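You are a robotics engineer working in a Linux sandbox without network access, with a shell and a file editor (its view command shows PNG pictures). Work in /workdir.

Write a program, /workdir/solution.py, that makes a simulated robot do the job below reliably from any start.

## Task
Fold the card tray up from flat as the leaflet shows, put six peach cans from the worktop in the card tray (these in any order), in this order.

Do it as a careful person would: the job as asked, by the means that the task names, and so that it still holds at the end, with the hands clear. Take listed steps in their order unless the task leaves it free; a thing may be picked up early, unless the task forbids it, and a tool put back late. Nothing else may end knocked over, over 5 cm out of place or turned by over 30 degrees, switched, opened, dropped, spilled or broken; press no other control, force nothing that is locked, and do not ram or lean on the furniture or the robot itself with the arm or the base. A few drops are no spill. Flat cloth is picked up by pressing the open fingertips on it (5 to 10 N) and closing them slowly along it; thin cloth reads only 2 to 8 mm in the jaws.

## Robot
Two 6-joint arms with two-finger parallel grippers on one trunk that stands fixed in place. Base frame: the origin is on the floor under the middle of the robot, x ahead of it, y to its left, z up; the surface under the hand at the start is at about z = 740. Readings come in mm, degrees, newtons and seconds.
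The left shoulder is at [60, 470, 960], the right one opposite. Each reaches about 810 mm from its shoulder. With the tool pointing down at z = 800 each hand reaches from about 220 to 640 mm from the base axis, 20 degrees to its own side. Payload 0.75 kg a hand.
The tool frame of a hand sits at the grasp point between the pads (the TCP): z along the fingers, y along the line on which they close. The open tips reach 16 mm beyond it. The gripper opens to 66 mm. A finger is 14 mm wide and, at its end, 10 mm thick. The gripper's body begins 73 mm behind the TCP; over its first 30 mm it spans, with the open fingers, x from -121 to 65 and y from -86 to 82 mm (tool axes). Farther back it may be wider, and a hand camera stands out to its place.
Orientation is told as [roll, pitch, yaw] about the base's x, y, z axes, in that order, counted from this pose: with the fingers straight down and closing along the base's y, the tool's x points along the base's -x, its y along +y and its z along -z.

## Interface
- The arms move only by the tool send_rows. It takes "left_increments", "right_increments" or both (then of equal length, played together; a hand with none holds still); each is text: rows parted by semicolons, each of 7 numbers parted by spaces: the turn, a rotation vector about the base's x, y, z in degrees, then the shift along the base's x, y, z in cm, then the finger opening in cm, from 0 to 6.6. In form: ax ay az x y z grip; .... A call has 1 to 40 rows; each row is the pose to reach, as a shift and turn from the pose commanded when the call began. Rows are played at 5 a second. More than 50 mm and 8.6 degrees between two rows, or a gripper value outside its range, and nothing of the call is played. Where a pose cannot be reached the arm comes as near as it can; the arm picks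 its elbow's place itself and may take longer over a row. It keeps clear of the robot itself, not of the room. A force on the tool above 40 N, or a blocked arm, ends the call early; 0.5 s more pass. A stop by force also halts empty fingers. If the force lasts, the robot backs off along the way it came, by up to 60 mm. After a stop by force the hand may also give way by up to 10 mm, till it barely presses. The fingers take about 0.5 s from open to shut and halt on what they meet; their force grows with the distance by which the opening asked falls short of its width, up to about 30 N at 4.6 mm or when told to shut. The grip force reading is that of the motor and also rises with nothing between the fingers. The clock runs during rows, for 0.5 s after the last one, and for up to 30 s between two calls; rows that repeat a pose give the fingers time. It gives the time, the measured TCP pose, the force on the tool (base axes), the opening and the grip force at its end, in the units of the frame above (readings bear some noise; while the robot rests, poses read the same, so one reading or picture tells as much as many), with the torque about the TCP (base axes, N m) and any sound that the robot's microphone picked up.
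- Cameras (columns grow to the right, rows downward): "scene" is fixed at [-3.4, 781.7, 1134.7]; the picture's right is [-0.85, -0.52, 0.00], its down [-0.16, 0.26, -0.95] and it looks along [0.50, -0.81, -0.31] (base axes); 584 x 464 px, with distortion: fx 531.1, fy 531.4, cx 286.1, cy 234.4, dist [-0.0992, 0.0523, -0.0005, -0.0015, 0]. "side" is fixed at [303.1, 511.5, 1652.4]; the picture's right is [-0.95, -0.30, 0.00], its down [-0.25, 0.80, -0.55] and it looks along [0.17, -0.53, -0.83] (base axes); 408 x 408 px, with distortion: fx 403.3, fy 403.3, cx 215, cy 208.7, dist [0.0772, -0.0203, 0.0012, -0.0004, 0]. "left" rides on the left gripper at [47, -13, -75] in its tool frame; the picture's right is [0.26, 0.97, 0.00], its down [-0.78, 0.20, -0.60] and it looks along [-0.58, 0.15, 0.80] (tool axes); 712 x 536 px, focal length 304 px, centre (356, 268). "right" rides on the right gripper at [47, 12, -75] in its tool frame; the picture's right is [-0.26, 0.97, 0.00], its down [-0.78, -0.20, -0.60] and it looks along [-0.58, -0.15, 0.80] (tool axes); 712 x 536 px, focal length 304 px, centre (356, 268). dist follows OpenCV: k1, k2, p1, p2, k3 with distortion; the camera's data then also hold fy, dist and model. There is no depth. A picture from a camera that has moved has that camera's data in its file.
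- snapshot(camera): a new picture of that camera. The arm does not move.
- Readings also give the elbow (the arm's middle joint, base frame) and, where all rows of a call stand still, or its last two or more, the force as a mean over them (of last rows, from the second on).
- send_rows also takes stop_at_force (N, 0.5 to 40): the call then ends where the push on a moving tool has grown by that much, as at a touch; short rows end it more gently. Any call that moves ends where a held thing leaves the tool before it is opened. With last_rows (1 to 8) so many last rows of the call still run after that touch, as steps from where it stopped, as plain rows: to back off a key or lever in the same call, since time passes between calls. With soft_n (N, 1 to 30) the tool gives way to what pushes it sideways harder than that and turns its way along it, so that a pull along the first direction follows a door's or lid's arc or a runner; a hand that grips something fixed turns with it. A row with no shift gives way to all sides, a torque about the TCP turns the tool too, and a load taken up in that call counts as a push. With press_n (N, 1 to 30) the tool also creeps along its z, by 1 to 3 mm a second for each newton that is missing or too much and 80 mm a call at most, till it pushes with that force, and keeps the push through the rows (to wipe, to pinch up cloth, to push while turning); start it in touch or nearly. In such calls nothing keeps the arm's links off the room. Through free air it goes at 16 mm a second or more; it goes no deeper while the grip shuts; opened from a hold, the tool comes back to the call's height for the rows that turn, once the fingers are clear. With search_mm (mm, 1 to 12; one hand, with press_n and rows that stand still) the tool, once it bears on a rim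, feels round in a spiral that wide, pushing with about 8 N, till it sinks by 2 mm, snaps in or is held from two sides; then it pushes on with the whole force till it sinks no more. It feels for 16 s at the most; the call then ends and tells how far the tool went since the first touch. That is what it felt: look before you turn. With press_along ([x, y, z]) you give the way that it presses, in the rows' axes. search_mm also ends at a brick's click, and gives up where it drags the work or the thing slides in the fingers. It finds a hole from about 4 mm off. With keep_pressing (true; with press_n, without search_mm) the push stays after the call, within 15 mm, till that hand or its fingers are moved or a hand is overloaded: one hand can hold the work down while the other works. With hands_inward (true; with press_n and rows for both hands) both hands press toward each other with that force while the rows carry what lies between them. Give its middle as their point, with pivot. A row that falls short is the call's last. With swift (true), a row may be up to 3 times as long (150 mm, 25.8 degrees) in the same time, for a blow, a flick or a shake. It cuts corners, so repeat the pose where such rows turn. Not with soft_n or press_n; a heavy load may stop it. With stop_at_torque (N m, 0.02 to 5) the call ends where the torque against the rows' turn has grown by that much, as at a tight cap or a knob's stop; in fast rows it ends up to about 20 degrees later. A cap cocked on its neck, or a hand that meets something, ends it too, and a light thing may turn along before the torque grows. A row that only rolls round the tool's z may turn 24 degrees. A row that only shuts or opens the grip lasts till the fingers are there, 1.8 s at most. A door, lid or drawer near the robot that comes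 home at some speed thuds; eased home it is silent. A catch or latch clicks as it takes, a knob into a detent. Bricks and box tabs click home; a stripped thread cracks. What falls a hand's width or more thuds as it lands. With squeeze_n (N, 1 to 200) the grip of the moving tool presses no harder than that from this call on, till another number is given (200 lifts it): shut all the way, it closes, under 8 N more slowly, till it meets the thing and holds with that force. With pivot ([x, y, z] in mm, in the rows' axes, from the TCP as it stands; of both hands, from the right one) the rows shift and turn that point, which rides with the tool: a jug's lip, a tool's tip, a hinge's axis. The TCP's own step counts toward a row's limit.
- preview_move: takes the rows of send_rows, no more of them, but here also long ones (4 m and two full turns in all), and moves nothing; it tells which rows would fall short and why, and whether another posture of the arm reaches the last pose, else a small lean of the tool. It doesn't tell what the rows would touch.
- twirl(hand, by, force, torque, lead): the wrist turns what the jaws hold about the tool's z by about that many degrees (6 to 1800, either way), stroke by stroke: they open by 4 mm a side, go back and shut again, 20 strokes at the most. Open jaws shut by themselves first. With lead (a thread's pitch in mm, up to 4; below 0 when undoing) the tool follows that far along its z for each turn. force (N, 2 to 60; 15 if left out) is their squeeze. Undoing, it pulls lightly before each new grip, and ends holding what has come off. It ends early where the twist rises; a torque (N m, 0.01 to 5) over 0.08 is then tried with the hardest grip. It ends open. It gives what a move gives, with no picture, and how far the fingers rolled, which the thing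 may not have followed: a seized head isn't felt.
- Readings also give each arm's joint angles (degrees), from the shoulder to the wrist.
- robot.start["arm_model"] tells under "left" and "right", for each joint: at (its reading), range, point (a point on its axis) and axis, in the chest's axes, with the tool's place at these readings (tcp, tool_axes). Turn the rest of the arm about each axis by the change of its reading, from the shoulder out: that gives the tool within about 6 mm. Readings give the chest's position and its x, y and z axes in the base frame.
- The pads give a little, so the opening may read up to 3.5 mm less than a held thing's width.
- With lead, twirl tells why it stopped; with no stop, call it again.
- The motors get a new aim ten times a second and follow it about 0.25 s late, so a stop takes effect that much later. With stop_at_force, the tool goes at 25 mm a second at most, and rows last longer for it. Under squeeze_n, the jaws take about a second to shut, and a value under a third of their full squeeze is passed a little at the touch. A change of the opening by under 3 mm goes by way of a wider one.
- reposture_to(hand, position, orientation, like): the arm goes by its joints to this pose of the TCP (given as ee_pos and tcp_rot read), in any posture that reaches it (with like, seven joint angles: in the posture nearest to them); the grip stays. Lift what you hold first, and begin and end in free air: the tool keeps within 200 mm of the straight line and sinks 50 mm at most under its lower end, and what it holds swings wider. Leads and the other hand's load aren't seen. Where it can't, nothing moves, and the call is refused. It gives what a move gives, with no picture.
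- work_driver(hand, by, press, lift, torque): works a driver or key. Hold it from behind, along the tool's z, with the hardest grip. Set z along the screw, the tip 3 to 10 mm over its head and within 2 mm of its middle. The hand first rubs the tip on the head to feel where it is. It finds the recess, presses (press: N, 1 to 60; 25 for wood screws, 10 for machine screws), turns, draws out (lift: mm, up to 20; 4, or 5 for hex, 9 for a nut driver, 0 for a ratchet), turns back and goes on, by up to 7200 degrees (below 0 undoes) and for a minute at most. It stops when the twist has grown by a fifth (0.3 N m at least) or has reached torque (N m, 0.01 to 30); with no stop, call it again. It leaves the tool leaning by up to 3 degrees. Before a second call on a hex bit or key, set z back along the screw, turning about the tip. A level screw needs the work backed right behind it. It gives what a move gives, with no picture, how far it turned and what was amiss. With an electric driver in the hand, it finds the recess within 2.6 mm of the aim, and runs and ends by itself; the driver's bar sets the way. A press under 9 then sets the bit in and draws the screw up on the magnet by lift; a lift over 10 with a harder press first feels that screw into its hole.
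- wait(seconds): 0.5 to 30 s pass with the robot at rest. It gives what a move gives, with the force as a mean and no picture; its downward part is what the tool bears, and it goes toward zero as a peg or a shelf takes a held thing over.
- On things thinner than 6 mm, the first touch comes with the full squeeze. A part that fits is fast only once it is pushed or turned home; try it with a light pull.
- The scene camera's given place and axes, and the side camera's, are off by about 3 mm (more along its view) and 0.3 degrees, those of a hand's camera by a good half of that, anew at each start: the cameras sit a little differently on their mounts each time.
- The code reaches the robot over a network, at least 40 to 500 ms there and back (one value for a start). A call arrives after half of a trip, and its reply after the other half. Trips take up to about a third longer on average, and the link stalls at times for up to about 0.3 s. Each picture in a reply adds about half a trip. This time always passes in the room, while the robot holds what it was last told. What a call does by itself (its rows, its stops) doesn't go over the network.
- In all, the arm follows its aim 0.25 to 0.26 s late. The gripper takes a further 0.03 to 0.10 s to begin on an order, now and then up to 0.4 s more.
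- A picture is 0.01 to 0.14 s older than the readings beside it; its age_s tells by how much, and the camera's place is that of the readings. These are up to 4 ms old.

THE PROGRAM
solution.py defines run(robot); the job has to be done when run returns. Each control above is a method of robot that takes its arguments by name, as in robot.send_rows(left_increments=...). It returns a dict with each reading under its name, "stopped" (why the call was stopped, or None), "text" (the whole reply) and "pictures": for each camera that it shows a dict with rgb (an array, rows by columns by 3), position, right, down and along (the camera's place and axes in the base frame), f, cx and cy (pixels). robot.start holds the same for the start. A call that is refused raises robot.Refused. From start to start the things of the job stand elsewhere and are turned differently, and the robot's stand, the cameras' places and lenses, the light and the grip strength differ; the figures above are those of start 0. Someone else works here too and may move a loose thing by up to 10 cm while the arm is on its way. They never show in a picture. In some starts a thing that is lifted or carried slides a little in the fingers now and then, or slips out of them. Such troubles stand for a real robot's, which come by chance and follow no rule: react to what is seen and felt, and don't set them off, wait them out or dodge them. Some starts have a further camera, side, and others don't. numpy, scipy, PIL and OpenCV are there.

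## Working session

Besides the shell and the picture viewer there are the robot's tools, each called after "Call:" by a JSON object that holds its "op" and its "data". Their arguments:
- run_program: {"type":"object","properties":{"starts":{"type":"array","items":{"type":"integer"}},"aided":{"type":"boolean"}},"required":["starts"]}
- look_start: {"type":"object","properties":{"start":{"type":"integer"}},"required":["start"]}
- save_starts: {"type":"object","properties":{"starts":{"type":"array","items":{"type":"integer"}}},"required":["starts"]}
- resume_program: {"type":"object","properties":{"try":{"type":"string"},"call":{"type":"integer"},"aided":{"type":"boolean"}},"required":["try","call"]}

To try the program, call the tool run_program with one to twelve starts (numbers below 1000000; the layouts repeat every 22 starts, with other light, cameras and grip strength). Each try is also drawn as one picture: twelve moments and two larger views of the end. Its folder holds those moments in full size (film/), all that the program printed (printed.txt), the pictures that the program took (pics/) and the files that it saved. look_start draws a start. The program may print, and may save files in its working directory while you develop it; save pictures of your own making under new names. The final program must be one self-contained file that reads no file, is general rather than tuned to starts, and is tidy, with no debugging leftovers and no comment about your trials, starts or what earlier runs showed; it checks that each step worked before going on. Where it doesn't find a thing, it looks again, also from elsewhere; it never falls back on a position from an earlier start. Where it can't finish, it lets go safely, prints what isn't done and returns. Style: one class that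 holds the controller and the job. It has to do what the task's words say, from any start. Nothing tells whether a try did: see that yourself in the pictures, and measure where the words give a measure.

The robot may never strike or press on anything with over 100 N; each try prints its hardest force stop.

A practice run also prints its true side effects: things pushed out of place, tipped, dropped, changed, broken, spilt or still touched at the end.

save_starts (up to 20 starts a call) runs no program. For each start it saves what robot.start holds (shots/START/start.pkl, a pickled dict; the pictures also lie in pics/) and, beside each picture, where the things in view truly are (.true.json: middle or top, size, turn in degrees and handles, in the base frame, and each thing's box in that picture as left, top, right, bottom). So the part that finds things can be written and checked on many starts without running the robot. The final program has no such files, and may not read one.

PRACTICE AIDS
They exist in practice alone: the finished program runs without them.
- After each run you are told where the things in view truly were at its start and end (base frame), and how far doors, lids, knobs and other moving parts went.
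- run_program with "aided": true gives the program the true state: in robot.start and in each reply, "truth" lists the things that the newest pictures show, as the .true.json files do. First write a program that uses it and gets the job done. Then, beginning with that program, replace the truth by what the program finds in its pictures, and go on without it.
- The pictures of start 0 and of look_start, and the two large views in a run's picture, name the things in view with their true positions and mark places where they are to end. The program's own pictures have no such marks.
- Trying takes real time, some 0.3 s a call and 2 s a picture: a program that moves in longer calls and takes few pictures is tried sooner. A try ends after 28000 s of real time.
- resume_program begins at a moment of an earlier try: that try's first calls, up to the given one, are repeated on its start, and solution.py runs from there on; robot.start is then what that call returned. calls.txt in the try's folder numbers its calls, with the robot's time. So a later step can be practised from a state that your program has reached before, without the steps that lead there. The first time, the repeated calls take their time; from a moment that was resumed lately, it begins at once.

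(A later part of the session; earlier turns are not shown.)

```bash
cd /workdir; cat tools/core.py
```

```text
from collections import namedtuple

import cv2
import numpy as np
from scipy.ndimage import map_coordinates
from scipy.spatial.transform import Rotation

SIDE = {"left": 1, "right": -1}
HAND = {1: "left", -1: "right"}

# Arm: waist, shoulder, elbow, forearm roll, wrist pitch, wrist roll.
Q_LOW = np.array([-175.0, -104, 2, -175, -105, -175])
Q_HIGH = np.array([175.0, 70, 178, 175, 126, 175])
FRICTION = np.array([0.17, 1.2, 0.45, 0.1, 0.25, 0.1])  # degrees by which a joint trails
SAG = np.array([0, 1.285, 0.59, 4.5, 2.5, 0])  # degrees per metre of weighted lever
STIFFNESS = np.array([2.7, 4.2, 4.0, 1.2, 2.2, 0.5])  # N m per degree
TOOL_DOWN = np.diag([-1.0, 1, -1])
WRIST_TO_TOOL = np.array([[0, 0, 1.0], [0, 1, 0], [-1, 0, 0]])
TIP = np.array([0, 0, 15.0])  # middle of the shut fingertips, tool frame
TIP_HALF_WIDTH, TIP_THICKNESS = 5.3, 7.0
FINGER_OUTLINE = np.array([[13.18, 14.31, -10.3], [9.25, -0.31, 14.56],
                           [-0.67, -0.6, 13.9], [-12.81, 2.77, -19.74]])

# Blank, lying flat: x across it, y along it, origin under its middle.
CARD = 3.0
WALL_X, WALL_EDGE = 76.5, 129.5
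EAR_Y, END_Y, TOP_Y, INNER_Y, INNER_EDGE = 110.0, 113.3, 166.6, 173.3, 224.4

# Places in the vector of unknowns.
ARM = {"left": 0, "right": 17}  # joint offsets 6, stand 5, camera mount 6
FIXED = {"scene": 34, "side": 40}
SHAKE, TRAY, FOLDS = 46, 52, 58


def turn(axis, degrees):
    c, s = np.cos(np.radians(degrees)), np.sin(np.radians(degrees))
    return np.array({"x": [[1, 0, 0], [0, c, -s], [0, s, c]],
                     "y": [[c, 0, s], [0, 1, 0], [-s, 0, c]],
                     "z": [[c, -s, 0], [s, c, 0], [0, 0, 1]]}[axis])


def to_vector(matrix):
    return np.degrees(Rotation.from_matrix(matrix).as_rotvec())


def to_matrix(vector):
    return Rotation.from_rotvec(np.radians(vector)).as_matrix()


def from_angles(a):
    return turn("z", a[2]) @ turn("y", a[1]) @ turn("x", a[0]) @ TOOL_DOWN


def unit(v):
    return np.asarray(v, float) / np.linalg.norm(v)


def wrap(degrees):
    return (degrees + 180) % 360 - 180


def tool_axes(along, closing):
    """Tool axes from the way the fingers point and the line on which they close."""
    z = unit(along)
    y = unit(closing - z * (z @ closing))
    return np.column_stack([np.cross(y, z), y, z])


def shoulder(hand):
    return np.array([60.0, 470 * SIDE[hand], 960])


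def links(hand, q):
    """Axes of the upper arm, the forearm, the rolled forearm and the wrist."""
    s = SIDE[hand]
    upper = turn("z", -s * q[0]) @ turn("y", q[1])
    fore = upper @ turn("y", q[2] - 90)
    rolled = fore @ turn("x", -s * q[3])
    return upper, fore, rolled, rolled @ turn("y", q[4]) @ turn("x", -s * q[5])


def forward(hand, q):
    upper, fore, _, wrist = links(hand, q)
    p = shoulder(hand) + upper @ [60, 0, 300] + 300 * fore[:, 0] + 199.7 * wrist[:, 0]
    return p, wrist @ WRIST_TO_TOOL


def inverse(hand, p, axes, near=None):
    """Joint angles for a tool pose, or None if it lies beyond reach."""
    s, upper, crook = SIDE[hand], np.hypot(60, 300), np.degrees(np.arctan2(60, 300))
    w = p - 199.7 * axes[:, 2] - shoulder(hand)
    cos = (w @ w - upper ** 2 - 300 ** 2) / (2 * upper * 300)
    if abs(cos) > 1:
        return None
    bend = np.arccos(cos)
    lean = np.arctan2(np.hypot(w[0], w[1]), w[2]) - np.arctan2(300 * np.sin(bend), upper + 300 * cos)
    q = [-s * np.degrees(np.arctan2(w[1], w[0])), np.degrees(lean) - crook, np.degrees(bend) + crook]
    m = (turn("z", -s * q[0]) @ turn("y", q[1] + q[2] - 90)).T @ axes @ WRIST_TO_TOOL.T
    a, b, c = np.degrees([np.arctan2(m[1, 0], -m[2, 0]), np.arccos(np.clip(m[0, 0], -1, 1)),
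                          np.arctan2(m[0, 1], m[0, 2])])
    both = [np.array(q + [-s * a, b, -s * c]), np.array(q + [wrap(180 - s * a), -b, wrap(180 - s * c)])]
    return both[0] if near is None else min(both, key=lambda o: np.abs(o - near).sum())


def joint_room(q):
    """Degrees left to the nearest joint limit or to a stretched elbow."""
    return -99 if q is None else min((q - Q_LOW).min(), (Q_HIGH - q).min(), q[2] - 22)


def sag(hand, q):
    upper, fore, rolled, wrist = links(hand, q)
    elbow, arm, tool = upper @ [60, 0, 300], 300 * fore[:, 0], 100 * wrist[:, 0]
    levers = np.array([0 * arm, 3 * elbow + 2 * arm + tool, 2 * arm + tool, tool, tool, 0 * arm])
    about = np.array([upper[:, 1]] * 3 + [-SIDE[hand] * fore[:, 0]] + [rolled[:, 1]] * 2)
    return SAG * (np.cross(levers, [0, 0, -1e-3]) * about).sum(1)


def give(hand, q, push):
    """Degrees by which the joints yield when the fingertips push with this force."""
    p, axes = forward(hand, q)
    moved = [forward(hand, q + d) for d in np.eye(6) * 0.01]
    return np.array([(b + a @ TIP - p - axes @ TIP) @ push for b, a in moved]) / np.radians(10) / STIFFNESS


def hand_balls(row):
    """Balls (middle, radius) that cover a gripper in this pose."""
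    balls = [(0, s * (row.grip / 2 + 3.5 + 0.29 * d), 15 - d, 5 + 0.2 * d) for s in (1, -1) for d in (4, 15, 28, 43, 60, 78)]
    balls += [(0, y, -90, 23) for y in (-63, -32, 0, 32, 63)]
    balls += [(42, 0, -85, 32), (-96, 0, -110, 32), (-55, 0, -112, 26), (0, 0, -130, 42), (0, 0, -185, 42)]
    balls = np.array(balls)
    return row.p + balls[:, :3] @ row.axes.T, balls[:, 3]


def gap_between(one, other):
    (a, size_a), (b, size_b) = hand_balls(one), hand_balls(other)
    return (np.linalg.norm(a[:, None] - b, axis=2) - size_a[:, None] - size_b).min()


def make_panels():
    """name: (parent, point on the crease, crease axis, outline, cut edges), all as lying flat."""
    def mirrored(half, axis):
        flip = [-1, 1] if axis == "x" else [1, -1]
        return np.array(half + [np.multiply(p, flip) for p in half[::-1]], float)

    base = mirrored([(WALL_X, -END_Y), (WALL_X, END_Y)], "x")
    wall = mirrored([(WALL_X, EAR_Y), (WALL_EDGE, EAR_Y)], "y")
    ear = np.array([(127.5, EAR_Y), (124.3, 157.7), (111.7, 182.5), (83.5, 182.5), (79.5, 178.5), (79.5, EAR_Y)])
    outer = mirrored([(78, END_Y), (78, TOP_Y)], "x")
    top = mirrored([(74, TOP_Y), (74, INNER_Y)], "x")
    inner = mirrored([(74, INNER_Y), (70.9, INNER_EDGE), (55.5, INNER_EDGE), (53.5, 227.3), (27.5, 227.3),
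                      (25.5, INNER_EDGE)], "x")
    panels = {("base",): (None, None, None, base, [])}
    for s in (1, -1):
        panels["wall", s] = (("base",), [s * WALL_X, 0], [0, -s, 0], wall * [s, 1], [1])
    for s in (1, -1):
        for k in (1, -1):
            panels["ear", k, s] = (("wall", k), [0, s * EAR_Y], [s, 0, 0], ear * [k, s], [0, 1, 2, 4])
        panels["outer", s] = (("base",), [0, s * END_Y], [s, 0, 0], outer * [1, s], [0, 2])
        panels["top", s] = (("outer", s), [0, s * TOP_Y], [s, 0, 0], top * [1, s], [])
        panels["inner", s] = (("top", s), [0, s * INNER_Y], [s, 0, 0], inner * [1, s], [0, 1, 5, 9, 10])
    return panels


PANELS = make_panels()
FOLD = {name: FOLDS + i for i, name in enumerate(list(PANELS)[1:])}


def make_edge_points():
    """Points along the cut edges: panel number, place and outward direction."""
    found = []
    for number, (_, _, _, outline, cuts) in enumerate(PANELS.values()):
        for i in cuts:
            a, b = outline[i], outline[i + 1]
            length, way = np.linalg.norm(b - a), unit(b - a)
            out = np.array([way[1], -way[0]])
            out *= np.sign(out @ (a - outline.mean(0)))
            found += [(number, *(a + way * t), 0, *out, 0) for t in np.linspace(3, length - 3, int(length / 4))]
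    found = np.array(found)
    return found[:, 0].astype(int), found[:, 1:4], found[:, 4:]


EDGE_PANEL, EDGE_POINT, EDGE_OUT = make_edge_points()


def place_panels(x):
    """For each panel the axes and the origin that carry its flat middle plane into the room."""
    axes = to_matrix([x[TRAY + 3], x[TRAY + 4], 0]) @ turn("z", x[TRAY + 5])
    placed = {("base",): (axes, x[TRAY:TRAY + 3] + axes[:, 2] * CARD / 2)}
    for name, index in FOLD.items():
        parent, point, axis = PANELS[name][:3]
        (axes, origin), point = placed[parent], np.array([*point, 0.0])
        fold = turn("x", axis[0] * x[index]) if axis[0] else turn("y", axis[1] * x[index])
        placed[name] = (axes @ fold, origin + axes @ (point - fold @ point))
    return placed


def project(pic, camera, points):
    d = (points - camera[0]) @ camera[1]
    depth = np.maximum(d[..., 2], 1)
    u, v = d[..., 0] / depth, d[..., 1] / depth
    if "dist" in pic:
        k1, k2, p1, p2, k3 = pic["dist"]
        r = np.minimum(u * u + v * v, 1)
        grow = 1 + r * (k1 + r * (k2 + r * k3))
        u, v = u * grow + 2 * p1 * u * v + p2 * (r + 2 * u * u), v * grow + p1 * (r + 2 * v * v) + 2 * p2 * u * v
    return np.stack([pic["f"] * u + pic["cx"] - 0.5, pic.get("fy", pic["f"]) * v + pic["cy"] - 0.5], -1)


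def sample(image, pixels, outside=np.nan):
    return map_coordinates(image, [pixels[..., 1], pixels[..., 0]], order=1, cval=outside)


Row = namedtuple("Row", "p axes grip push", defaults=[None] * 4)  # TCP, tool axes, opening, force to exert


class Unfinished(Exception):
    """A step could not be done."""


class Interrupted(Exception):
    """A move was stopped on its way."""
```

```bash
cd /workdir; cat tools/job_base.py
```

```text
class TrayJob:
    """Folds the card tray and fills it with the cans."""

    def __init__(self, robot):
        self.robot = robot
        self.reading = robot.start
        self.commanded = {h: self.read_pose(h) for h in SIDE}
        self.aim = {h: Row(*self.read_pose(h), 66.0, np.zeros(3)) for h in SIDE}
        self.driven = {h: self.read_joints(h) for h in SIDE}
        self.heading = {h: np.zeros(6) for h in SIDE}
        self.adrift = set(SIDE)
        self.mount = {}
        for hand in SIDE:
            pic, (p, axes) = robot.start["pictures"][hand], self.read_pose(hand)
            self.mount[hand] = (axes.T @ (pic["position"] - p), axes.T @ self.given_camera(pic)[1])
        arm = [1.5] * 6 + [2.5] * 3 + [0.3] * 2 + [1.7] * 3 + [0.2] * 3
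        fixed = [4.0] * 3 + [0.35] * 3
        self.x = np.zeros(FOLDS + len(FOLD))
        self.x[TRAY + 2] = 740
        self.cov = np.diag(np.square(arm * 2 + fixed * 2 + [1] * 6 + [10, 10, 1, 0.05, 0.05, 3] + [0.1] * len(FOLD)))

    # ------------------------------------------------------------------ moving

    def read_pose(self, hand):
        return np.array(self.reading[hand + "_ee_pos"], float), from_angles(self.reading[hand + "_tcp_rot"])

    def read_joints(self, hand, pose=None):
        rough = np.delete(np.array(self.reading[hand + "_joint angles"], float), 2)
        q = inverse(hand, *(pose or self.read_pose(hand)), near=rough)
        return rough if q is None else q

    def true_tool(self, hand, q, x=None):
        """Where the tool really is when the joints read q."""
        error = (self.x if x is None else x)[ARM[hand]:]
        p, axes = forward(hand, q + error[:6])
        tilt = to_matrix([*error[9:11], 0])
        return shoulder(hand) + error[6:9] + tilt @ (p - shoulder(hand)), tilt @ axes

    def joints_for(self, hand, p, axes, near=None):
        """The joint readings at which the tool really has this pose."""
        error = self.x[ARM[hand]:]
        tilt = to_matrix([*error[9:11], 0])
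        q = inverse(hand, shoulder(hand) + tilt.T @ (p - shoulder(hand) - error[6:9]), tilt.T @ axes, near)
        return None if q is None else q - error[:6]

    def tool(self, hand):
        return self.true_tool(hand, self.read_joints(hand))

    def call(self, control, **arguments):
        reply = getattr(self.robot, control)(**arguments)
        if "left_ee_pos" in reply:
            self.reading = reply
        return reply

    def take_up(self, hand, position, angles):
        """Send an arm to an absolute pose; from then on its commanded pose is known."""
        self.call("reposture_to", hand=hand, position=list(position), orientation=list(angles))
        self.commanded[hand] = (np.array(position, float), from_angles(angles))
        self.adrift.discard(hand)
        self.rest_aim(hand)

    def rest_aim(self, hand):
        self.aim[hand] = Row(*self.tool(hand), self.aim[hand].grip, np.zeros(3))
        self.driven[hand] = self.read_joints(hand)

    def line(self, hand, stops, step=20.0, swing=5.0, start=None):
        """Rows along straight lines through stops; what a stop leaves out stays as it is."""
        a, rows = start or self.aim[hand], []
        for stop in stops:
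            b = Row(*[old if new is None else new for old, new in zip(a, Row(*stop))])
            b = b._replace(p=np.asarray(b.p, float), push=np.asarray(b.push, float))
            change = to_vector(b.axes @ a.axes.T)
            n = int(np.ceil(max(np.linalg.norm(b.p - a.p) / step, np.linalg.norm(change) / swing,
                                np.linalg.norm(b.push - a.push) / 8, 0.5) - 1e-6))
            rows += [Row(a.p + (b.p - a.p) * t, to_matrix(change * t) @ a.axes, b.grip, a.push + (b.push - a.push) * t)
                     for t in np.arange(1, n + 1) / n]
            a = b
        return rows

    def swing(self, hand, p, axes, grip=None, start=None):
        """Rows that take the arm to a pose evenly in its joints."""
        a = start or self.aim[hand]
        q0 = self.joints_for(hand, a.p, a.axes, self.read_joints(hand))
        q1 = self.joints_for(hand, np.asarray(p, float), axes)
        if joint_room(q1) < 0:
            raise Unfinished(f"the {hand} arm cannot reach {np.round(p)}")
        fine = [self.true_tool(hand, q) for q in np.linspace(q0, q1, 9)]
        size = max(max(np.linalg.norm(u[0] - v[0]) / 28, np.linalg.norm(to_vector(u[1] @ v[1].T)) / 7)
                   for u, v in zip(fine, fine[1:]))
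        path = np.linspace(q0, q1, int(8 * size) + 2)[1:]
        return [Row(*self.true_tool(hand, q), a.grip if grip is None else grip, np.zeros(3)) for q in path]

    def commands_for(self, hand, rows):
        """Poses to command so that the soft, sticking joints follow the rows."""
        out = []
        for row in rows:
            q = self.joints_for(hand, row.p, row.axes, self.driven[hand])
            if joint_room(q) < 0:
                raise Unfinished(f"the {hand} arm cannot reach {np.round(row.p)}")
            q = q + give(hand, q, row.push) if row.push.any() else q
            self.heading[hand] = np.clip(self.heading[hand] + (q - self.driven[hand]) / 0.08, -1, 1)
            if row.push[2] < -10:
                self.heading[hand][1] = 1
            out.append(Row(*forward(hand, q + FRICTION * self.heading[hand] - sag(hand, q)), row.grip, np.zeros(3)))
            self.driven[hand] = q
        self.aim[hand] = rows[-1]
        return out

    def least_gap(self, paths):
        """How near the hands would come to each other."""
        both = [paths.get(h) or [self.aim[h]] for h in SIDE]
        return min(gap_between(*(rows[min(i, len(rows) - 1)] for rows in both)) for i in range(max(map(len, both))))

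    def play(self, paths, **options):
        """Play rows of one hand or of both together."""
        if self.least_gap(paths) < min(0, self.least_gap({}) - 1):
            raise Interrupted("the hands would meet")
        count = max(len(rows) for rows in paths.values())
        paths = {h: self.commands_for(h, rows + rows[-1:] * (count - len(rows))) for h, rows in paths.items()}
        fine = {h: [Row(*self.commanded[h], 0, np.zeros(3))] for h in paths}
        for i in range(count):
            steps = {h: (fine[h][-1], paths[h][i]) for h in paths}
            n = max(len(self.line(h, [b], 48, 8.3, a)) for h, (a, b) in steps.items())
            for h, (a, b) in steps.items():
                change = to_vector(b.axes @ a.axes.T)
                fine[h] += [b._replace(p=a.p + (b.p - a.p) * k / n, axes=to_matrix(change * k / n) @ a.axes)
                            for k in range(1, n + 1)]
        for first in range(1, len(next(iter(fine.values()))), 40):
            texts = {}
            for hand, rows in fine.items():
                p0, axes0 = self.commanded[hand]
                numbers = [[*to_vector(row.axes @ axes0.T), *(row.p - p0) / 10, row.grip / 10]
                           for row in rows[first:first + 40]]
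                texts[hand + "_increments"] = ";".join(" ".join(f"{v:.3f}" for v in row) for row in numbers)
                self.commanded[hand] = rows[first:first + 40][-1][:2]
            reply = self.call("send_rows", **texts, **options)
            if reply["stopped"] or "out of reach" in reply["text"]:
                for hand in paths:
                    q = self.read_joints(hand)
                    self.commanded[hand] = forward(hand, q - sag(hand, q))
                    self.rest_aim(hand)
                    self.adrift.add(hand)
                raise Interrupted(reply["stopped"] or "out of reach")

    def move(self, hand, p=None, axes=None, grip=None, push=None, step=20.0, swing=5.0, hold=0, **options):
        rows = self.line(hand, [(p, axes, grip, push)], step, swing)
        return self.play({hand: rows + rows[-1:] * hold}, **options)

    # ------------------------------------------------------------------ seeing

    @staticmethod
    def given_camera(pic):
        return np.asarray(pic["position"], float), np.column_stack([pic["right"], pic["down"], pic["along"]])

    def prepare(self, name, pic):
        """Add what the fits need to a picture."""
        rgb = cv2.GaussianBlur(pic["rgb"].astype(np.float32), (0, 0), 0.7)
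        pic = dict(pic, name=name, light=rgb.max(-1), red=(rgb[..., 0] - rgb[..., 1]) / (rgb[..., 0] + rgb[..., 1] + 20))
        if name in SIDE:
            place, axes = self.given_camera(pic)
            axes = axes @ self.mount[name][1].T
            pic["joints"] = self.read_joints(name, (place - axes @ self.mount[name][0], axes))
            pic["opening"] = self.reading[name + "_grip_width"]
        return pic

    def picture(self, name):
        return self.prepare(name, self.call("snapshot", camera=name)["pictures"][name])

    def camera_on_tool(self, hand, x):
        error = x[ARM[hand] + 11:]
        return self.mount[hand][0] + error[:3], to_matrix(error[3:6]) @ self.mount[hand][1]

    def camera(self, pic, x=None):
        """The true place and axes of the camera that took a picture."""
        x, name = self.x if x is None else x, pic["name"]
        if name in SIDE:
            p, axes = self.true_tool(name, pic["joints"], x)
            offset, lens = self.camera_on_tool(name, x)
            place, axes = p + axes @ offset, axes @ lens
        else:
            place, axes = self.given_camera(pic)
            place, axes = place + x[FIXED[name]:][:3], to_matrix(x[FIXED[name]:][3:6]) @ axes
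        return place + x[SHAKE:SHAKE + 3], to_matrix(x[SHAKE + 3:SHAKE + 6]) @ axes

    def loosen(self, indices, spread):
        self.cov[indices, indices] += np.square(spread)

    def fit_fingers(self, pic):
        """Find how the hand's camera sits on its mount from the outline of the open fingers."""
        hand, points, ways = pic["name"], [], []
        for s in (1, -1):
            corners = FINGER_OUTLINE * [1, s, 1] + [0, s * 33, 0]
            for a, b in zip(corners, corners[1:]):
                points += [a + (b - a) * t for t in np.linspace(0.15, 0.85, 10)]
                ways += [s * unit(b - a)] * 10
        points, ways, x = np.array(points), np.array(ways), self.x.copy()
        free = ARM[hand] + 11 + np.arange(3)
        for reach in (16, 12, 8, 5, 3):
            pixels = project(pic, self.camera_on_tool(hand, x), points)
            along = project(pic, self.camera_on_tool(hand, x), points + ways) - pixels
            normal = along[:, ::-1] * [-1, 1] / np.linalg.norm(along, axis=1)[:, None]
            t = np.arange(-reach - 1, reach + 1.01, 0.25)
            light = sample(pic["light"], pixels[:, None] + normal[:, None] * t[:, None], 0)
            rise = (light[:, 8:] - light[:, :-8]) * (light[:, :-8] < 70)
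            miss, good = t[4:-4][rise.argmax(1)], rise.max(1) > 10
            slopes = np.column_stack([((project(pic, self.camera_on_tool(hand, x), points - d) - pixels) * normal).sum(1)
                                      for d in np.eye(3) * 0.1]) * 10
            step = np.zeros(3)
            for _ in range(8):
                weight = good / (1 + ((miss - slopes @ step) / max(0.5, reach / 4)) ** 2)
                step = np.linalg.solve(slopes.T @ (slopes * weight[:, None]) + np.eye(3) * 0.3,
                                       slopes.T @ (weight * miss) - 0.3 * x[free])
            x[free] += step
        if weight.mean() > 0.4:
            gain = self.cov[:, free] @ np.linalg.inv(self.cov[np.ix_(free, free)] + np.eye(3) * 0.35 ** 2)
            self.x += gain @ (x[free] - self.x[free])
            self.cov -= gain @ self.cov[free]
        return weight.mean() > 0.4

    def card_edges(self, pic, x, camera):
        """The model's cut edges as the camera sees them: room points, pixels, outward normals, visibility."""
        placed = list(place_panels(x).values())
        axes = np.array([a for a, _ in placed])[EDGE_PANEL]
        points = np.einsum("nij,nj->ni", axes, EDGE_POINT) + np.array([o for _, o in placed])[EDGE_PANEL]
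        facing = ((camera[0] - points) * axes[:, :, 2]).sum(1) / np.linalg.norm(camera[0] - points, axis=1)
        points = points + axes[:, :, 2] * np.sign(facing)[:, None] * CARD / 2
        out = np.einsum("nij,nj->ni", axes, EDGE_OUT)
        pixels = project(pic, camera, points)
        along = project(pic, camera, points + np.cross(axes[:, :, 2], out)) - pixels
        normal = along[:, ::-1] * [-1, 1] / (np.linalg.norm(along, axis=1)[:, None] + 1e-9)
        normal *= np.sign(((project(pic, camera, points + out) - pixels) * normal).sum(1))[:, None]
        seen = (np.abs(facing) > 0.12) & ((points - camera[0]) @ camera[1][:, 2] > 25)
        rays = points - camera[0]
        for number, ((a, origin), panel) in enumerate(zip(placed, PANELS.values())):
            start, way = (camera[0] - origin) @ a, rays @ a
            t = -start[2] / (way[:, 2] + 1e-9)
            hit = start[:2] + way[:, :2] * t[:, None]
            inside = ((hit > panel[3].min(0) - 1.5) & (hit < panel[3].max(0) + 1.5)).all(1)
            seen &= ~(inside & (t > 0) & ((1 - t) * np.abs(way[:, 2]) > 2.5) & (EDGE_PANEL != number))
        return points, pixels, normal, seen

    def edge_slopes(self, pic, x, camera, points, normal):
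        """How each unknown shifts each edge point along its normal, in pixels."""
        pixels = project(pic, camera, points)
        pull = np.column_stack([((project(pic, camera, points + d) - pixels) * normal).sum(1)
                                for d in np.eye(3) * 0.01]) * 100
        slopes = np.zeros((len(points), len(x)))
        first, count = (ARM[pic["name"]], 17) if pic["name"] in SIDE else (FIXED[pic["name"]], 6)
        spin = np.radians(np.cross(points - camera[0], pull))
        for i in [*range(first, first + count), *range(SHAKE, SHAKE + 6)]:
            moved = self.camera(pic, x + 0.01 * (np.arange(len(x)) == i))
            slopes[:, i] = -100 * (pull @ (moved[0] - camera[0]) + spin @ to_vector(moved[1] @ camera[1].T))
        slopes[:, TRAY:TRAY + 3] = pull
        slopes[:, TRAY + 3:TRAY + 6] = np.radians(np.cross(points - x[TRAY:TRAY + 3], pull))
        placed = place_panels(x)
        for number, name in enumerate(PANELS):
            own = EDGE_PANEL == number
            while name in FOLD:
                parent, point, axis = PANELS[name][:3]
                axes, origin = placed[name]
                slopes[own, FOLD[name]] = np.radians(np.cross(points[own] - origin - axes @ [*point, 0], pull[own])) @ (axes @ axis)
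                name = parent
        return slopes

    @staticmethod
    def find_edges(pic, pixels, normal, reach):
        """How far along each normal the red of the card ends, and whether it does."""
        far = np.ceil(reach.max())
        t = np.arange(-far - 4, far + 4.01, 0.5)
        spots = pixels[:, None] + normal[:, None] * t[:, None]
        red, light = sample(pic["red"], spots), sample(pic["light"], spots, 0)
        drop = red[:, 6:-10] - red[:, 10:-6]
        clean = (red[:, 2:-14] > 0.28) & (np.minimum(red[:, 16:], red[:, 12:-4]) < 0.24) & (light[:, 16:] > 45)
        drop = np.where(clean & np.isfinite(drop) & (np.abs(t[8:-8]) <= reach[:, None]), drop, 0)
        best = np.clip((np.minimum(drop, 0.3) * (1 - 0.5 * np.abs(t[8:-8]) / reach[:, None])).argmax(1), 1, drop.shape[1] - 2)
        a, b, c = (drop[np.arange(len(drop)), best + k] for k in (-1, 0, 1))
        return t[8:-8][best] + 0.5 * np.clip((a - c) / (2 * (a - 2 * b + c) - 1e-9), -1, 1), b > 0.05

    def fit_card(self, pic):
        """Update all unknowns from the card's edges in a picture; returns the share of each panel's edges found."""
        shake = np.arange(SHAKE, SHAKE + 6)
        self.x[shake], self.cov[shake], self.cov[:, shake] = 0, 0, 0
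        self.loosen(shake, [0.4] * 3 + [0.1] * 3 if pic["name"] in SIDE else 0.01)
        x, prior = self.x.copy(), np.linalg.inv(self.cov)
        height, width = pic["red"].shape
        for scale in (1, 0.7, 0.45, 0.25, 0.12, 0.05, 0, 0):
            camera = self.camera(pic, x)
            points, pixels, normal, seen = self.card_edges(pic, x, camera)
            seen &= ((pixels > 4) & (pixels < [width - 5, height - 5])).all(1)
            if seen.sum() < 8:
                return {}
            slopes = self.edge_slopes(pic, x, camera, points, normal)[seen]
            doubt = np.sqrt(np.einsum("ni,ij,nj->n", slopes, self.cov, slopes))
            reach = 3 + scale * np.minimum(2.5 * doubt, 70)
            miss, good = self.find_edges(pic, pixels[seen], normal[seen], reach)
            step, noise = np.zeros(len(x)), reach / 4
            for k in range(5):
                weight = good / (1 + ((miss - slopes @ step) / (noise if k else 3 * noise)) ** 2) ** 2 / (1.5 * noise) ** 2
                information = prior + slopes.T @ (slopes * weight[:, None])
                step = np.linalg.solve(information, slopes.T @ (weight * miss) + prior @ (self.x - x))
            x += step
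        fits = good & (np.abs(miss) < 1.5)
        if fits.sum() < 8:
            return {}
        self.x, self.cov = x, np.linalg.inv(information)
        return {name: (int(fits[EDGE_PANEL[seen] == i].sum()), int((EDGE_PANEL[seen] == i).sum()))
                for i, name in enumerate(PANELS)}

    def look(self, *names):
        return [self.fit_card(self.picture(name)) for name in names]

    def on_tray(self, x, y, z):
        """A point given in the tray's frame, in the room."""
        return self.x[TRAY:TRAY + 3] + self.tray_axes() @ [x, y, z]

    def tray_axes(self):
        return turn("z", self.x[TRAY + 5])

    @staticmethod
    def tcp(tip, axes, offset=0.0):
        """Where the TCP is when the fingertip that stands offset along the tool's y is at tip."""
        return tip - axes @ (TIP + [0, offset, 0])
```

```bash
cd /workdir; cat tools/job_fold.py; cat tools/dev.py; cat exp/e25.py; cat mk.sh
```

```text
    # ------------------------------------------------------------------ working on the tray

    @staticmethod
    def stance(hand, lean=0.0, tilt=0.0, across=True):
        """Tool axes in the tray's frame: the wrist leans to the hand's own end, then tilts to the back."""
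        s = SIDE[hand]
        upright = tool_axes([0, 0, -1], np.array([s, 0, 0] if across else [0, 1, 0]))
        return turn("y", tilt) @ turn("x", -s * lean) @ upright

    def spot(self, tip, axes, grip, finger=(0, 0, 0), push=(0, 0, 0), gap=None):
        """The row that brings a fingertip to tip, all in the tray's frame.

        finger points to the finger that is meant (else: the middle); the height is that of its lowest corner.
        """
        offset = np.sign(np.round(axes[:, 1] @ finger, 6)) * (grip if gap is None else gap) / 2
        corner = TIP_HALF_WIDTH * abs(axes[2, 0]) + TIP_THICKNESS * abs(axes[2, 1])
        p = np.asarray(tip, float) + [0, 0, corner] - axes @ (TIP + [0, offset, 0])
        return Row(self.on_tray(*p), self.tray_axes() @ axes, grip, self.tray_axes() @ push)

    def tip(self, hand, finger=(0, 0, 0)):
        """Where a fingertip is now, in the tray's frame."""
        p, axes = self.tool(hand)
        offset = np.sign(np.round(axes[:, 1] @ self.tray_axes() @ finger, 6)) * self.reading[hand + "_grip_width"] / 2
        return self.tray_axes().T @ (p + axes @ (TIP + [0, offset, 0]) - self.x[TRAY:TRAY + 3])

    @staticmethod
    def raised(row, height):
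        """The same row with the TCP at least that high above the floor, and no force."""
        return row._replace(p=np.array([*row.p[:2], max(row.p[2], height)]), push=np.zeros(3))

    def go(self, goals, clear=85.0):
        """Take hands to their goals: straight up, over at a clear height, straight down; wide of each other if need be."""
        for wide in (0, 50, 120):
            paths = {}
            for hand in SIDE if wide else goals:
                goal = goals.get(hand, self.aim[hand])
                up, over = (self.raised(row, self.x[TRAY + 2] + clear) for row in (self.aim[hand], goal))
                out, back = (row._replace(p=row.p + [0, SIDE[hand] * wide, 0.5 * wide]) for row in (up, over))
                paths[hand] = (self.line(hand, [up, out][:1 + bool(wide)]), self.swing(hand, *back[:3], start=out),
                               self.line(hand, [over, goal][not wide:], start=back))
            counts = [max(len(parts[i]) for parts in paths.values()) for i in range(3)]
            paths = {h: sum((part + part[-1:] * (n - len(part)) for part, n in zip(parts, counts)), []) for h, parts in paths.items()}
            if self.least_gap(paths) > 8:
                break
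        self.play(paths)

    def follow(self, paths, step=8.0, swing=3.0, hold=0, **options):
        rows = {h: self.line(h, stops, step, swing) for h, stops in paths.items()}
        return self.play({h: r + r[-1:] * hold for h, r in rows.items()}, **options)

    def expect(self, folds=(), shift=3.0, spin=1.5):
        """After handling, the tray may have moved a little and these creases stand at about these angles."""
        self.loosen(TRAY + np.array([0, 1, 5]), [shift, shift, spin])
        for name, (angle, spread) in dict(folds).items():
            i = FOLD[name]
            self.x[i], self.cov[i], self.cov[:, i] = angle, 0, 0
            self.loosen([i], spread)

    def pressing(self, place, axes, grip, force, finger=(0, 0, 0)):
        """Stops that set fingertips down on the card and press."""
        return [self.spot((*place, CARD + dz), axes, grip, finger, (0, 0, -f)) for dz, f in ((4, 0), (-0.5, 4), (-0.5, force))]

    def crack_wall(self, k):
        """Pinch a long wall between its edge and the base with both hands, and bend it up so that it keeps some set."""
        inward, start = (-k, 0, 0), max(self.x[FOLD["wall", k]], 0)
        place = {h: (k * 67.5, s * 92) for h, s in SIDE.items()}
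        axes = lambda h, angle: self.stance(h, 20, -k * angle)
        pinch = lambda h, angle: self.spot((*place[h], CARD - 0.5), axes(h, angle), 50, inward, (0, 0, -13), 60 - angle / 12)
        self.go({h: self.spot((*place[h], 35), axes(h, -2.2), 66, inward) for h in SIDE})
        self.look(*SIDE)
        self.follow({h: self.pressing(place[h], axes(h, -2.2), 66, 13, inward) for h in SIDE}, 5)
        self.follow({h: [pinch(h, -2.2)] for h in SIDE}, hold=9, squeeze_n=9)
        rest = start
        for angle in (13, 20):
            self.follow({h: [pinch(h, angle)] for h in SIDE}, swing=2)
            self.note_state('pinch')
            if max(self.reading[h + "_grip_width"] for h in SIDE) < 52:
                break
            self.call("wait", seconds=10)
            rest = 0.75 * (start + 1.2 * angle + 2) - 9
        free = {h: self.aim[h]._replace(grip=66, push=np.array([0, 0, -3.0])) for h in SIDE}
        self.follow({h: [row, self.raised(row, row.p[2] + 30)] for h, row in free.items()}, squeeze_n=200)
        self.expect({("wall", k): (rest, 3)})
        self.note_state(f'rest {rest:.0f}')

    def raise_wall(self, k, hand):
        """Push a long wall over with one hand while the other holds the base down."""
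        s, other, outward = SIDE[hand], HAND[-SIDE[hand]], (k, 0, 0)
        axes, holding, y, place = self.stance(hand, 33, k * 8), self.stance(other, 35), s * 18, (-k * 18, -s * 18)
        self.go({hand: self.spot((k * 138, y, 45), axes, 66, outward), other: self.spot((*place, 45), holding, 66)})
        self.locate(hand, other)
        start = self.x[FOLD["wall", k]]
        self.follow({other: self.pressing(place, holding, 34, 14), hand: [self.spot((k * 138, y, 6), axes, 66, outward)]})

        def on_arc(angle, load=1.0):
            c, n = np.cos(np.radians(angle)), np.sin(np.radians(angle))
            radial, normal = np.array([k * c, 0, n]), np.array([-k * n, 0, c])
            tip = [k * WALL_X, y, 1.5] - 1.5 * normal + 53 * radial - 11 * (radial if angle > 90 else np.array([0, 0, 1]))
            force = np.interp(angle, [start, start + 15, 90, 130], [0, 5.5, 7, 8]) * normal
            force -= np.interp(angle, [30, 80], [5, 0]) * radial + np.interp(angle, [0, 90], [1.0, 2.0]) * np.array([0, s, 0])
            return self.spot(tip, axes, np.interp(angle, [40, 90], [66, 40]), outward, load * force)

        for low, top in ((start, start), (start, 50), (50, 90), (90, 130)):
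            self.follow({hand: [on_arc(a) for a in np.linspace(low, top, 6)]})
            self.note_state(f'{top:.0f}')
        self.call("wait", seconds=30)
        self.note_state('held')
        clear = self.spot((k * 105, y, 62), axes, 50, outward)
        self.follow({hand: [on_arc(a, f) for a, f in ((125, 0.7), (110, 0.4), (90, 0.1), (70, 0))] + [clear]}, 12)
        self.expect({("wall", k): (76, 8)})
        self.note_state('rest')

    def turn_ears(self, s):
        """Turn in the two ears of one end while the other hand holds the base down."""
        hand, other = HAND[s], HAND[-s]
        axes, holding, place = self.stance(hand, 15, across=False), self.stance(other, 30), (0, -s * 35)
        self.go({hand: self.spot((0, s * 150, 110), axes, 66), other: self.spot((*place, 75), holding, 50)})
        self.locate(hand, other)
        self.follow({other: self.pressing(place, holding, 50, 12)}, 12)
        for k in (1, -1):
            wall = np.radians(self.x[FOLD["wall", k]])
            radial, inward = np.array([k * np.cos(wall), 0, np.sin(wall)]), np.array([-k * np.sin(wall), 0, np.cos(wall)])

            def on_arc(angle, load=1.0):
                c, n = np.cos(np.radians(angle)), np.sin(np.radians(angle))
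                along, normal = c * np.array([0, s, 0]) + n * inward, c * inward - n * np.array([0, s, 0])
                tip = [k * WALL_X, s * EAR_Y, 1.5] + 28 * radial + 45 * along - 12 * normal
                return self.spot(tip, axes, 0, push=load * np.interp(angle, [0, 20, 150], [0, 1.2, 2]) * normal)

            self.go({hand: on_arc(-15)})
            for low, top in ((0, 90), (90, 145)):
                self.follow({hand: [on_arc(a) for a in np.linspace(low, top, 7)]}, 12)
                self.note_state('ear')
            self.call("wait", seconds=5)
            self.follow({hand: [on_arc(a, 0) for a in np.linspace(135, 70, 5)]}, 15)
            self.expect({("ear", k, s): (85, 10)}, 1, 0.5)
            self.note_state('let go')

    @staticmethod
    def on_flap(s, outer, roll, length):
        """A point on the outside of an end's inner wall, that far from its crease; the way along it and into it."""
        way = lambda a: np.array([0, s * np.cos(np.radians(a)), np.sin(np.radians(a))])
        along, into = way(outer + roll), way(outer + roll + 90)
        crease = [0, s * END_Y, CARD / 2] + (TOP_Y - END_Y) * way(outer) + (INNER_Y - TOP_Y) * way(outer + roll / 2)
        return crease + length * along - CARD / 2 * into, along, into

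    def crack_end(self, s):
        """Pinch an end flap between its edge and its outer wall, and bend it up so that it keeps some set."""
        hand, inward, place = HAND[s], (0, -s, 0), (0, s * 162)
        axes = lambda angle: self.stance(hand, -angle, across=False)
        pinch = lambda angle: self.spot((*place, CARD - 0.5), axes(angle), 48, inward, (0, 0, -12), 60 - angle / 12)
        self.go({hand: self.spot((*place, 40), axes(-2.4), 66, inward)})
        self.locate(hand)
        self.follow({hand: self.pressing(place, axes(-2.4), 66, 12, inward)}, 5)
        self.follow({hand: [pinch(-2.4)]}, hold=9, squeeze_n=9)
        for angle in (12, 24, 34):
            self.follow({hand: [pinch(angle)]}, swing=2)
            self.note_state('pinch')
            if self.reading[hand + "_grip_width"] < 50:
                break
        self.call("wait", seconds=10)
        free = self.aim[hand]._replace(grip=66, push=np.array([0, 0, -3.0]))
        self.follow({hand: [free, self.raised(free, free.p[2] + 30)]}, squeeze_n=200)
        self.note_state('rest')

    def raise_end(self, s):
        """Lift an end flap by its edge and push it upright."""
        hand, other, outward = HAND[s], HAND[-s], (0, s, 0)
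        holding, place = self.stance(other, 15, across=False), (0, -s * 40)
        axes = lambda angle: self.stance(hand, np.interp(angle, [10, 60], [6, 28]), across=False)
        self.go({hand: self.spot((0, s * 230, 50), axes(0), 66, outward), other: self.spot((*place, 75), holding, 0)})
        self.locate(hand, other)
        roll = self.x[FOLD["top", s]] + self.x[FOLD["inner", s]]
        self.follow({other: self.pressing(place, holding, 0, 12), hand: [self.spot((0, s * 230, 2), axes(0), 66, outward)]})

        def on_arc(angle, load=1.0):
            edge, along, into = self.on_flap(s, angle, roll + np.interp(angle, [0, 13, 90], [0, 12, 18]), INNER_EDGE - INNER_Y)
            force = np.interp(angle, [0, 13, 90], [0, 1.8, 2.6]) * into - np.interp(angle, [15, 60], [4, 0]) * along
            return self.spot(edge - [0, 0, 12], axes(angle), np.interp(angle, [30, 70], [66, 30]), outward, load * force)

        for low, top in ((0, 0), (0, 30), (30, 60), (60, 90)):
            self.follow({hand: [on_arc(a) for a in np.linspace(low, top, 6)]})
            self.note_state(f'{top:.0f}')
        self.call("wait", seconds=15)
        self.follow({hand: [on_arc(a, f) for a, f in ((80, 0.6), (60, 0.2), (40, 0))]}, 12)
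        self.note_state('rest')

    def roll_end(self, s):
        """Roll an end's inner wall over and squeeze it home."""
        hand, other, inward = HAND[s], HAND[-s], (0, -s, 0)
        outer, roll = self.x[FOLD["outer", s]], self.x[FOLD["top", s]] + self.x[FOLD["inner", s]]

        def pushing(outer, roll, force, grip=0.0):
            tip, _, into = self.on_flap(s, outer, roll, 38)
            axes = self.stance(hand, np.interp(outer + roll, [90, 150, 200, 250], [28, 15, 12, 3]), across=False)
            back = np.interp(outer + roll, [150, 190], [TIP_THICKNESS + 2, 0])
            if grip is None:
                grip = (END_Y + 1.5 - s * tip[1] + np.interp(roll, [65, 100, 130], [18, 8, 0])) / axes[1, 1]
            return self.spot(tip + [0, s * back, 0], axes, grip, inward, force * into)

        self.go({hand: pushing(outer - 12, roll, 0)}, 125)
        self.follow({hand: [pushing(a, np.interp(a, [outer, 90], [roll, 18]), np.interp(a, [outer, 90], [0, 3]))
                            for a in np.linspace(outer, 90, 5)]})
        self.note_state('up')
        self.follow({hand: [pushing(90, r, 4.5 + r / 90) for r in (30, 45, 55, 65)]})
        self.note_state('65'); self.snap('scene')
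        for rolls in ((65, 65, 65), (80, 90, 100), (115, 130), (145, 160), (170, 180)):
            self.follow({hand: [pushing(90, r, 5 * (r < 110), None) for r in rolls]})
            self.note_state(rolls[-1]); self.snap('scene')


import pickle, os, time
np.set_printoptions(precision=1, suppress=True, linewidth=200)
def short(name): return name[0][0].upper() + ''.join('+' if s > 0 else '-' for s in name[1:])
class Dev(TrayJob):
    def __init__(s, robot, state=None):
        s.n = 0; s.truth = {}; s.flip = None; s.log = []; s.fresh = set(); s.adrift = set()
        if state:
            s.__dict__.update(pickle.load(open(state, 'rb'))); s.robot = robot; s.reading = robot.start if 'left_ee_pos' in robot.start else s.reading
            if not hasattr(s, 'driven'):
                s.driven = {h: s.read_joints(h) for h in SIDE}; s.aim = {h: (*s.aim[h], 66., np.zeros(3)) for h in SIDE}
            s.aim = {h: Row(*a) for h, a in s.aim.items()}
        else:
            TrayJob.__init__(s, robot); s.note(robot.start)
    def note(s, r):
        T = r.get('truth') or []
        if r.get('pictures'): s.fresh = set()
        for t in T:
            if t['name'] == 'card tray':
                s.truth['tray'] = t
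                if s.flip is None: s.flip = 1 if t['yaw'] < 0 else -1
        for t in T:
            w = t['name'].split()[2:]
            if 'now' in t and t['name'].startswith('card'):
                sg = lambda k: s.flip * (1 if k in ('left', 'back') else -1)
                k = ('wall', sg(w[0])) if len(w) == 2 else ('ear', sg(w[1]), sg(w[0])) if w[2] == 'ear' else ('top' if w[2] == 'top' else w[1], sg(w[0]))
                s.truth[k] = t['now']; s.fresh.add(k)
        if T: s.cans_true = [t for t in T if t['name'] == 'peach can']
    def call(s, control, **a):
        r = TrayJob.call(s, control, **a); s.n += 1; s.note(r)
        odd = [l for l in r['text'].split('\n') if not l.startswith(('time', 'left_', 'right_', 'chest', 'stops so', 'left joints', 'right joints', 'taken'))]
        if odd and control != 'preview_move': print('  !!', s.n, odd)
        if control == 'send_rows': s.log.append((s.n, {k: v for k, v in r.items() if k not in ('truth', 'text', 'pictures')}, {h: tuple(a) for h, a in s.commanded.items()}, {h: tuple(a) for h, a in s.aim.items()}, dict(s.heading), s.x.copy()))
        return r
    def picture(s, name):
        pic = TrayJob.picture(s, name)
        pickle.dump(dict(pic={k: v for k, v in pic.items() if k not in ('red', 'light')}, x=s.x, cov=s.cov, mount=s.mount, truth=dict(s.truth), fresh=set(s.fresh),
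                         rd={k: v for k, v in s.reading.items() if k not in ('pictures', 'truth')}), open(f'snap{s.n:03d}_{name}.pkl', 'wb'))
        return pic
    def snap(s, *names):
        for n in names: s.picture(n)
    def save(s, tag=''):
        d = {k: v for k, v in s.__dict__.items() if k != 'robot'}; d['reading'] = {k: v for k, v in s.reading.items() if k != 'pictures'}
        d['aim'] = {h: tuple(a) for h, a in s.aim.items()}
        pickle.dump(d, open(f'state{s.n}.pkl', 'wb')); print('STATE', s.n, tag)
    def true_tray(s):
        t = s.truth['tray']; return np.array([*t['centre'], wrap(t['yaw'] + 90 * s.flip)])
    def ang(s, tag=''):
        print(s.n, tag, 'true', s.true_tray(), s.truth['tray'].get('tilt'), ' '.join(f"{short(k)}{s.truth[k]:.0f}{'' if k in s.fresh else '?'}" for k in FOLD if k in s.truth and abs(s.truth[k]) >= .5))
    def est(s, tag=''):
        sd = np.sqrt(np.diag(s.cov))
        print(s.n, tag, 'est ', s.x[[TRAY, TRAY + 1, TRAY + 2, TRAY + 5]], sd[[TRAY, TRAY + 1, TRAY + 2, TRAY + 5]], ' '.join(f"{short(k)}{s.x[i]:.0f}~{sd[i]:.0f}" for k, i in FOLD.items() if abs(s.x[i]) >= .5))
    def st(s, h, tag='', side=0):
        p, R = s.tool(h); T = s.tray_axes(); g = s.reading[h + '_grip_width']; o = s.on_tray(0, 0, 0)
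        print(f'{s.n} {tag} {h[0]} tip', *[T.T @ (p + R @ (TIP + [0, k * g / 2, 0]) - o) for k in ((1, -1) if side == 2 else (side,))], 'lag', T.T @ (s.aim[h][0] - p), 'F', T.T @ np.array(s.reading[h + '_wrist_force']), 'g', g)
    def low(s, R): return TIP_HALF_WIDTH * abs(R[2, 0]) + TIP_THICKNESS * abs(R[2, 1])
    def note_state(s, tag):
        s.snap('side'); t = s.true_tray()
        new = ' '.join(f"{short(k)}{s.truth[k]:.0f}" for k in FOLD if k in s.fresh and abs(s.truth[k] - getattr(s, 'shown', {}).get(k, 0)) >= 1.5)
        s.shown = {k: s.truth[k] if k in s.fresh and abs(s.truth[k] - getattr(s, 'shown', {}).get(k, 0)) >= 1.5 else getattr(s, 'shown', {}).get(k, 0) for k in FOLD}
        I = lambda v: ','.join(f'{a:.0f}' for a in v)
        print(s.n, tag, *[f"{h[0]}({I(s.tip(h))}) lag({I(s.tray_axes().T @ (s.aim[h].p - s.tool(h)[0]))}) F{np.linalg.norm(s.reading[h + '_wrist_force']):.0f} g{s.reading[h + '_grip_width']:.0f}" for h in getattr(s, 'moved', SIDE)], '|', I(t[[0, 1, 3]]), f"t{s.truth['tray'].get('tilt')}" * bool(s.truth['tray'].get('tilt')), new)
    def locate(s, *names):
        s.snap(*names, 'scene', 'side'); s.use_truth(); t = s.true_tray(); s.x[[TRAY, TRAY + 1, TRAY + 5]] = t[[0, 1, 3]] + [-2.4, -1.1, 0]
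    def use_truth(s, tray=True):
        for k, i in FOLD.items():
            if k in s.fresh: s.x[i] = s.truth[k]
    def begin(s):
        t = s.true_tray(); s.x[[TRAY, TRAY + 1, TRAY + 5]] = t[[0, 1, 3]]
        pics = {n: s.prepare(n, p) for n, p in s.robot.start['pictures'].items()}
        for h in SIDE: print(s.fit_fingers(pics[h]), s.x[ARM[h] + 11:][:3])
        for p in pics.values(): s.fit_card(p)
        for h, k in SIDE.items(): s.take_up(h, [320, 230 * k, 960], [0, 0, -20 * k])
        T = s.tray_axes()
        for tip, z, yaw in [((-70, 130, 130), (0, -.1, -1), 20), ((-40, 110, 90), (.1, -.5, -1), 90), ((30, 110, 70), (.3, -.5, -1), 140), ((-60, 120, 70), (-.1, -.3, -1), -10)]:
            P = {}
            for h, k in SIDE.items():
                m = np.array([1, k, 1]); R = tool_axes(T @ (z * m), T @ turn('z', -k * yaw)[:, 1])
                P[h] = s.swing(h, s.tcp(s.on_tray(*(tip * m)), R), R)
            s.play(P); s.look('left', 'right')
        s.est(); s.ang(); s.save('calibrated')
    def play(s, paths, **o):
        n = max(len(r) for r in paths.values()); P = {h: (paths.get(h) or [s.aim[h]]) for h in SIDE}
        g = min(gap_between(*[P[h][min(i, len(P[h]) - 1)] for h in SIDE]) for i in range(n))
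        s.moved = list(paths)
        if g < 8: print(f'  ?? {s.n} hand gap {g:.0f}')
        return TrayJob.play(s, paths, **o)
def run(robot):
    b=Dev(robot,'/workdir/runs/030_start9/state150.pkl'); self=b
    b.crack_end(1); b.use_truth(); b.save()
    b.raise_end(1); b.use_truth(); b.save()
    b.roll_end(1); b.save()
#!/bin/bash
cd /workdir; cat tools/core.py tools/job_*.py > tools/all.py; cat tools/all.py tools/dev.py > tools/alldev.py; cat tools/alldev.py "$1" > solution.py
```

```bash
cd /workdir; cat runs/032_start9/printed.txt | tail -32; ls runs/032_start9 | head -100; cat tools/mont.py tools/crop.py; cat runs/032_start9/calls.txt | tail -25 | cut -c1-200
```

```text
158 pinch l(-1,194,10) lag(1,-3,-0) F20 g59 | 396,-50,11  T+9 I+9
160 pinch l(-1,191,18) lag(1,-2,-0) F17 g58 | 396,-50,11  E++89 E-+88 T+15 I+17
162 pinch l(-1,187,23) lag(1,-1,-1) F19 g54 | 396,-50,11  E++99 E-+100 I+30
165 rest l(1,184,55) lag(-0,2,-3) F6 g66 | 399,-61,11  E++85 E-+86 T+2 I+12
STATE 165 
173 0 l(0,189,8) lag(-0,1,-2) F11 g66 | 399,-61,11  
175 30 l(-1,160,72) lag(1,1,1) F5 g66 | 399,-61,11  O+23 T+12 I+25
177 60 l(0,125,106) lag(-0,1,-1) F5 g39 | 399,-61,11  O+59 I+24
179 90 l(-0,72,103) lag(0,0,0) F9 g31 | 399,-61,11  O+91
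182 rest l(0,149,89) lag(-0,2,-1) F3 g57 | 399,-61,11  O+52 T+4 I+15
STATE 182 
185 up l(0,109,101) lag(-0,1,-0) F7 g0 | 399,-61,11  E-+89 O+88 T+6 I+17
187 65 l(-1,82,81) lag(1,2,-1) F7 g0 | 399,-61,11  E++92 E-+92 O+91 T+17 I+43
190 65 l(-1,110,74) lag(1,2,-2) F8 g59 | 399,-61,11  E++86 E-+86 O+76 I+61
193 100 l(-2,97,51) lag(2,-1,-1) F8 g54 | 399,-61,11  W+78 E++94 E-+90 O+82 I+87
196 130 l(-1,94,45) lag(1,2,-13) F22 g39 | 399,-61,11  E++95 E-+94 O+91 T+15 I+96
  ?? 197 hand gap 7
199 160 l(2,99,39) lag(-2,4,-18) F24 g26 | 400,-63,10  W+81 E++91 E-+91 T+17 I+118
202 180 l(2,101,37) lag(-2,8,-20) F12 g22 | 400,-63,10  O+90 T+22 I+120
STATE 203 
calls.txt
film
film.png
pics
printed.txt
snap152_left.pkl
snap153_scene.pkl
snap154_side.pkl
snap158_side.pkl
snap160_side.pkl
snap162_side.pkl
snap165_side.pkl
snap167_left.pkl
snap168_right.pkl
snap169_scene.pkl
snap170_side.pkl
snap173_side.pkl
snap175_side.pkl
snap177_side.pkl
snap179_side.pkl
snap182_side.pkl
snap185_side.pkl
snap187_side.pkl
snap188_scene.pkl
snap190_side.pkl
snap191_scene.pkl
snap193_side.pkl
snap194_scene.pkl
snap196_side.pkl
snap197_scene.pkl
snap199_side.pkl
snap200_scene.pkl
snap202_side.pkl
snap203_scene.pkl
solution.py
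state165.pkl
state182.pkl
state203.pkl
import sys,glob,pickle,cv2,numpy as np,os
# usage: mont.py run cols scale [n1 n2 ... | cam]
run=sorted(glob.glob(f'/workdir/runs/{sys.argv[1]}*'))[-1] if sys.argv[1]!='L' else sorted(glob.glob('/workdir/runs/*'))[-1]
cols=int(sys.argv[2]); W=int(sys.argv[3]); sel=sys.argv[4:]
fs=sorted(glob.glob(run+'/snap*.pkl'),key=lambda f:int(os.path.basename(f)[4:].split('_')[0]))
if sel: fs=[f for f in fs if str(int(os.path.basename(f)[4:].split('_')[0])) in sel or f.split('_')[-1][:-4] in sel]
ims=[]
for f in fs:
    im=pickle.load(open(f,'rb'))['pic']['rgb'][...,::-1]
    im=(255*(im/255.)**0.65).astype(np.uint8)
    im=cv2.resize(im,(W,int(W*.76)),interpolation=cv2.INTER_AREA if W<600 else cv2.INTER_CUBIC)
    cv2.putText(im,os.path.basename(f)[4:-4],(4,16),0,.55,(0,255,255),2); ims.append(im)
while len(ims)%cols: ims.append(ims[0]*0)
cv2.imwrite('/workdir/v/a.png',np.vstack([np.hstack(ims[i:i+cols]) for i in range(0,len(ims),cols)]))
import sys,glob,pickle,cv2,numpy as np,os
# crop.py run cols x0 y0 w h zoom sel...
run=sorted(glob.glob(f'/workdir/runs/{sys.argv[1]}*'))[-1] if sys.argv[1]!='L' else sorted(glob.glob('/workdir/runs/*'))[-1]
cols,x0,y0,w,h=map(int,sys.argv[2:7]); z=float(sys.argv[7]); sel=sys.argv[8:]
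fs=sorted(glob.glob(run+'/snap*.pkl'),key=lambda f:int(os.path.basename(f)[4:].split('_')[0]))
if sel: fs=[f for f in fs if str(int(os.path.basename(f)[4:].split('_')[0])) in sel or f.split('_')[-1][:-4] in sel]
ims=[]
for f in fs:
    im=pickle.load(open(f,'rb'))['pic']['rgb'][y0:y0+h,x0:x0+w,::-1]
    im=cv2.resize((255*(im/255.)**0.65).astype(np.uint8),None,fx=z,fy=z,interpolation=cv2.INTER_CUBIC)
    cv2.putText(im,os.path.basename(f)[4:-4],(4,16),0,.55,(0,255,255),2); ims.append(im)
while len(ims)%cols: ims.append(ims[0]*0)
cv2.imwrite('/workdir/v/a.png',np.vstack([np.hstack(ims[i:i+cols]) for i in range(0,len(ims),cols)]))
179 380.2 s snapshot
180 395.8 s wait
181 398.0 s send_rows
182 398.1 s snapshot
183 400.0 s send_rows
184 403.2 s send_rows
185 403.3 s snapshot
186 405.4 s send_rows
187 405.4 s snapshot
188 405.6 s snapshot
189 407.5 s send_rows
190 407.6 s snapshot
191 407.7 s snapshot
192 409.2 s send_rows
193 409.3 s snapshot
194 409.4 s snapshot
195 410.7 s send_rows
196 410.8 s snapshot
197 410.9 s snapshot
198 412.0 s send_rows
199 412.3 s snapshot
200 412.4 s snapshot
201 413.5 s send_rows
202 413.6 s snapshot
203 413.7 s snapshot
```

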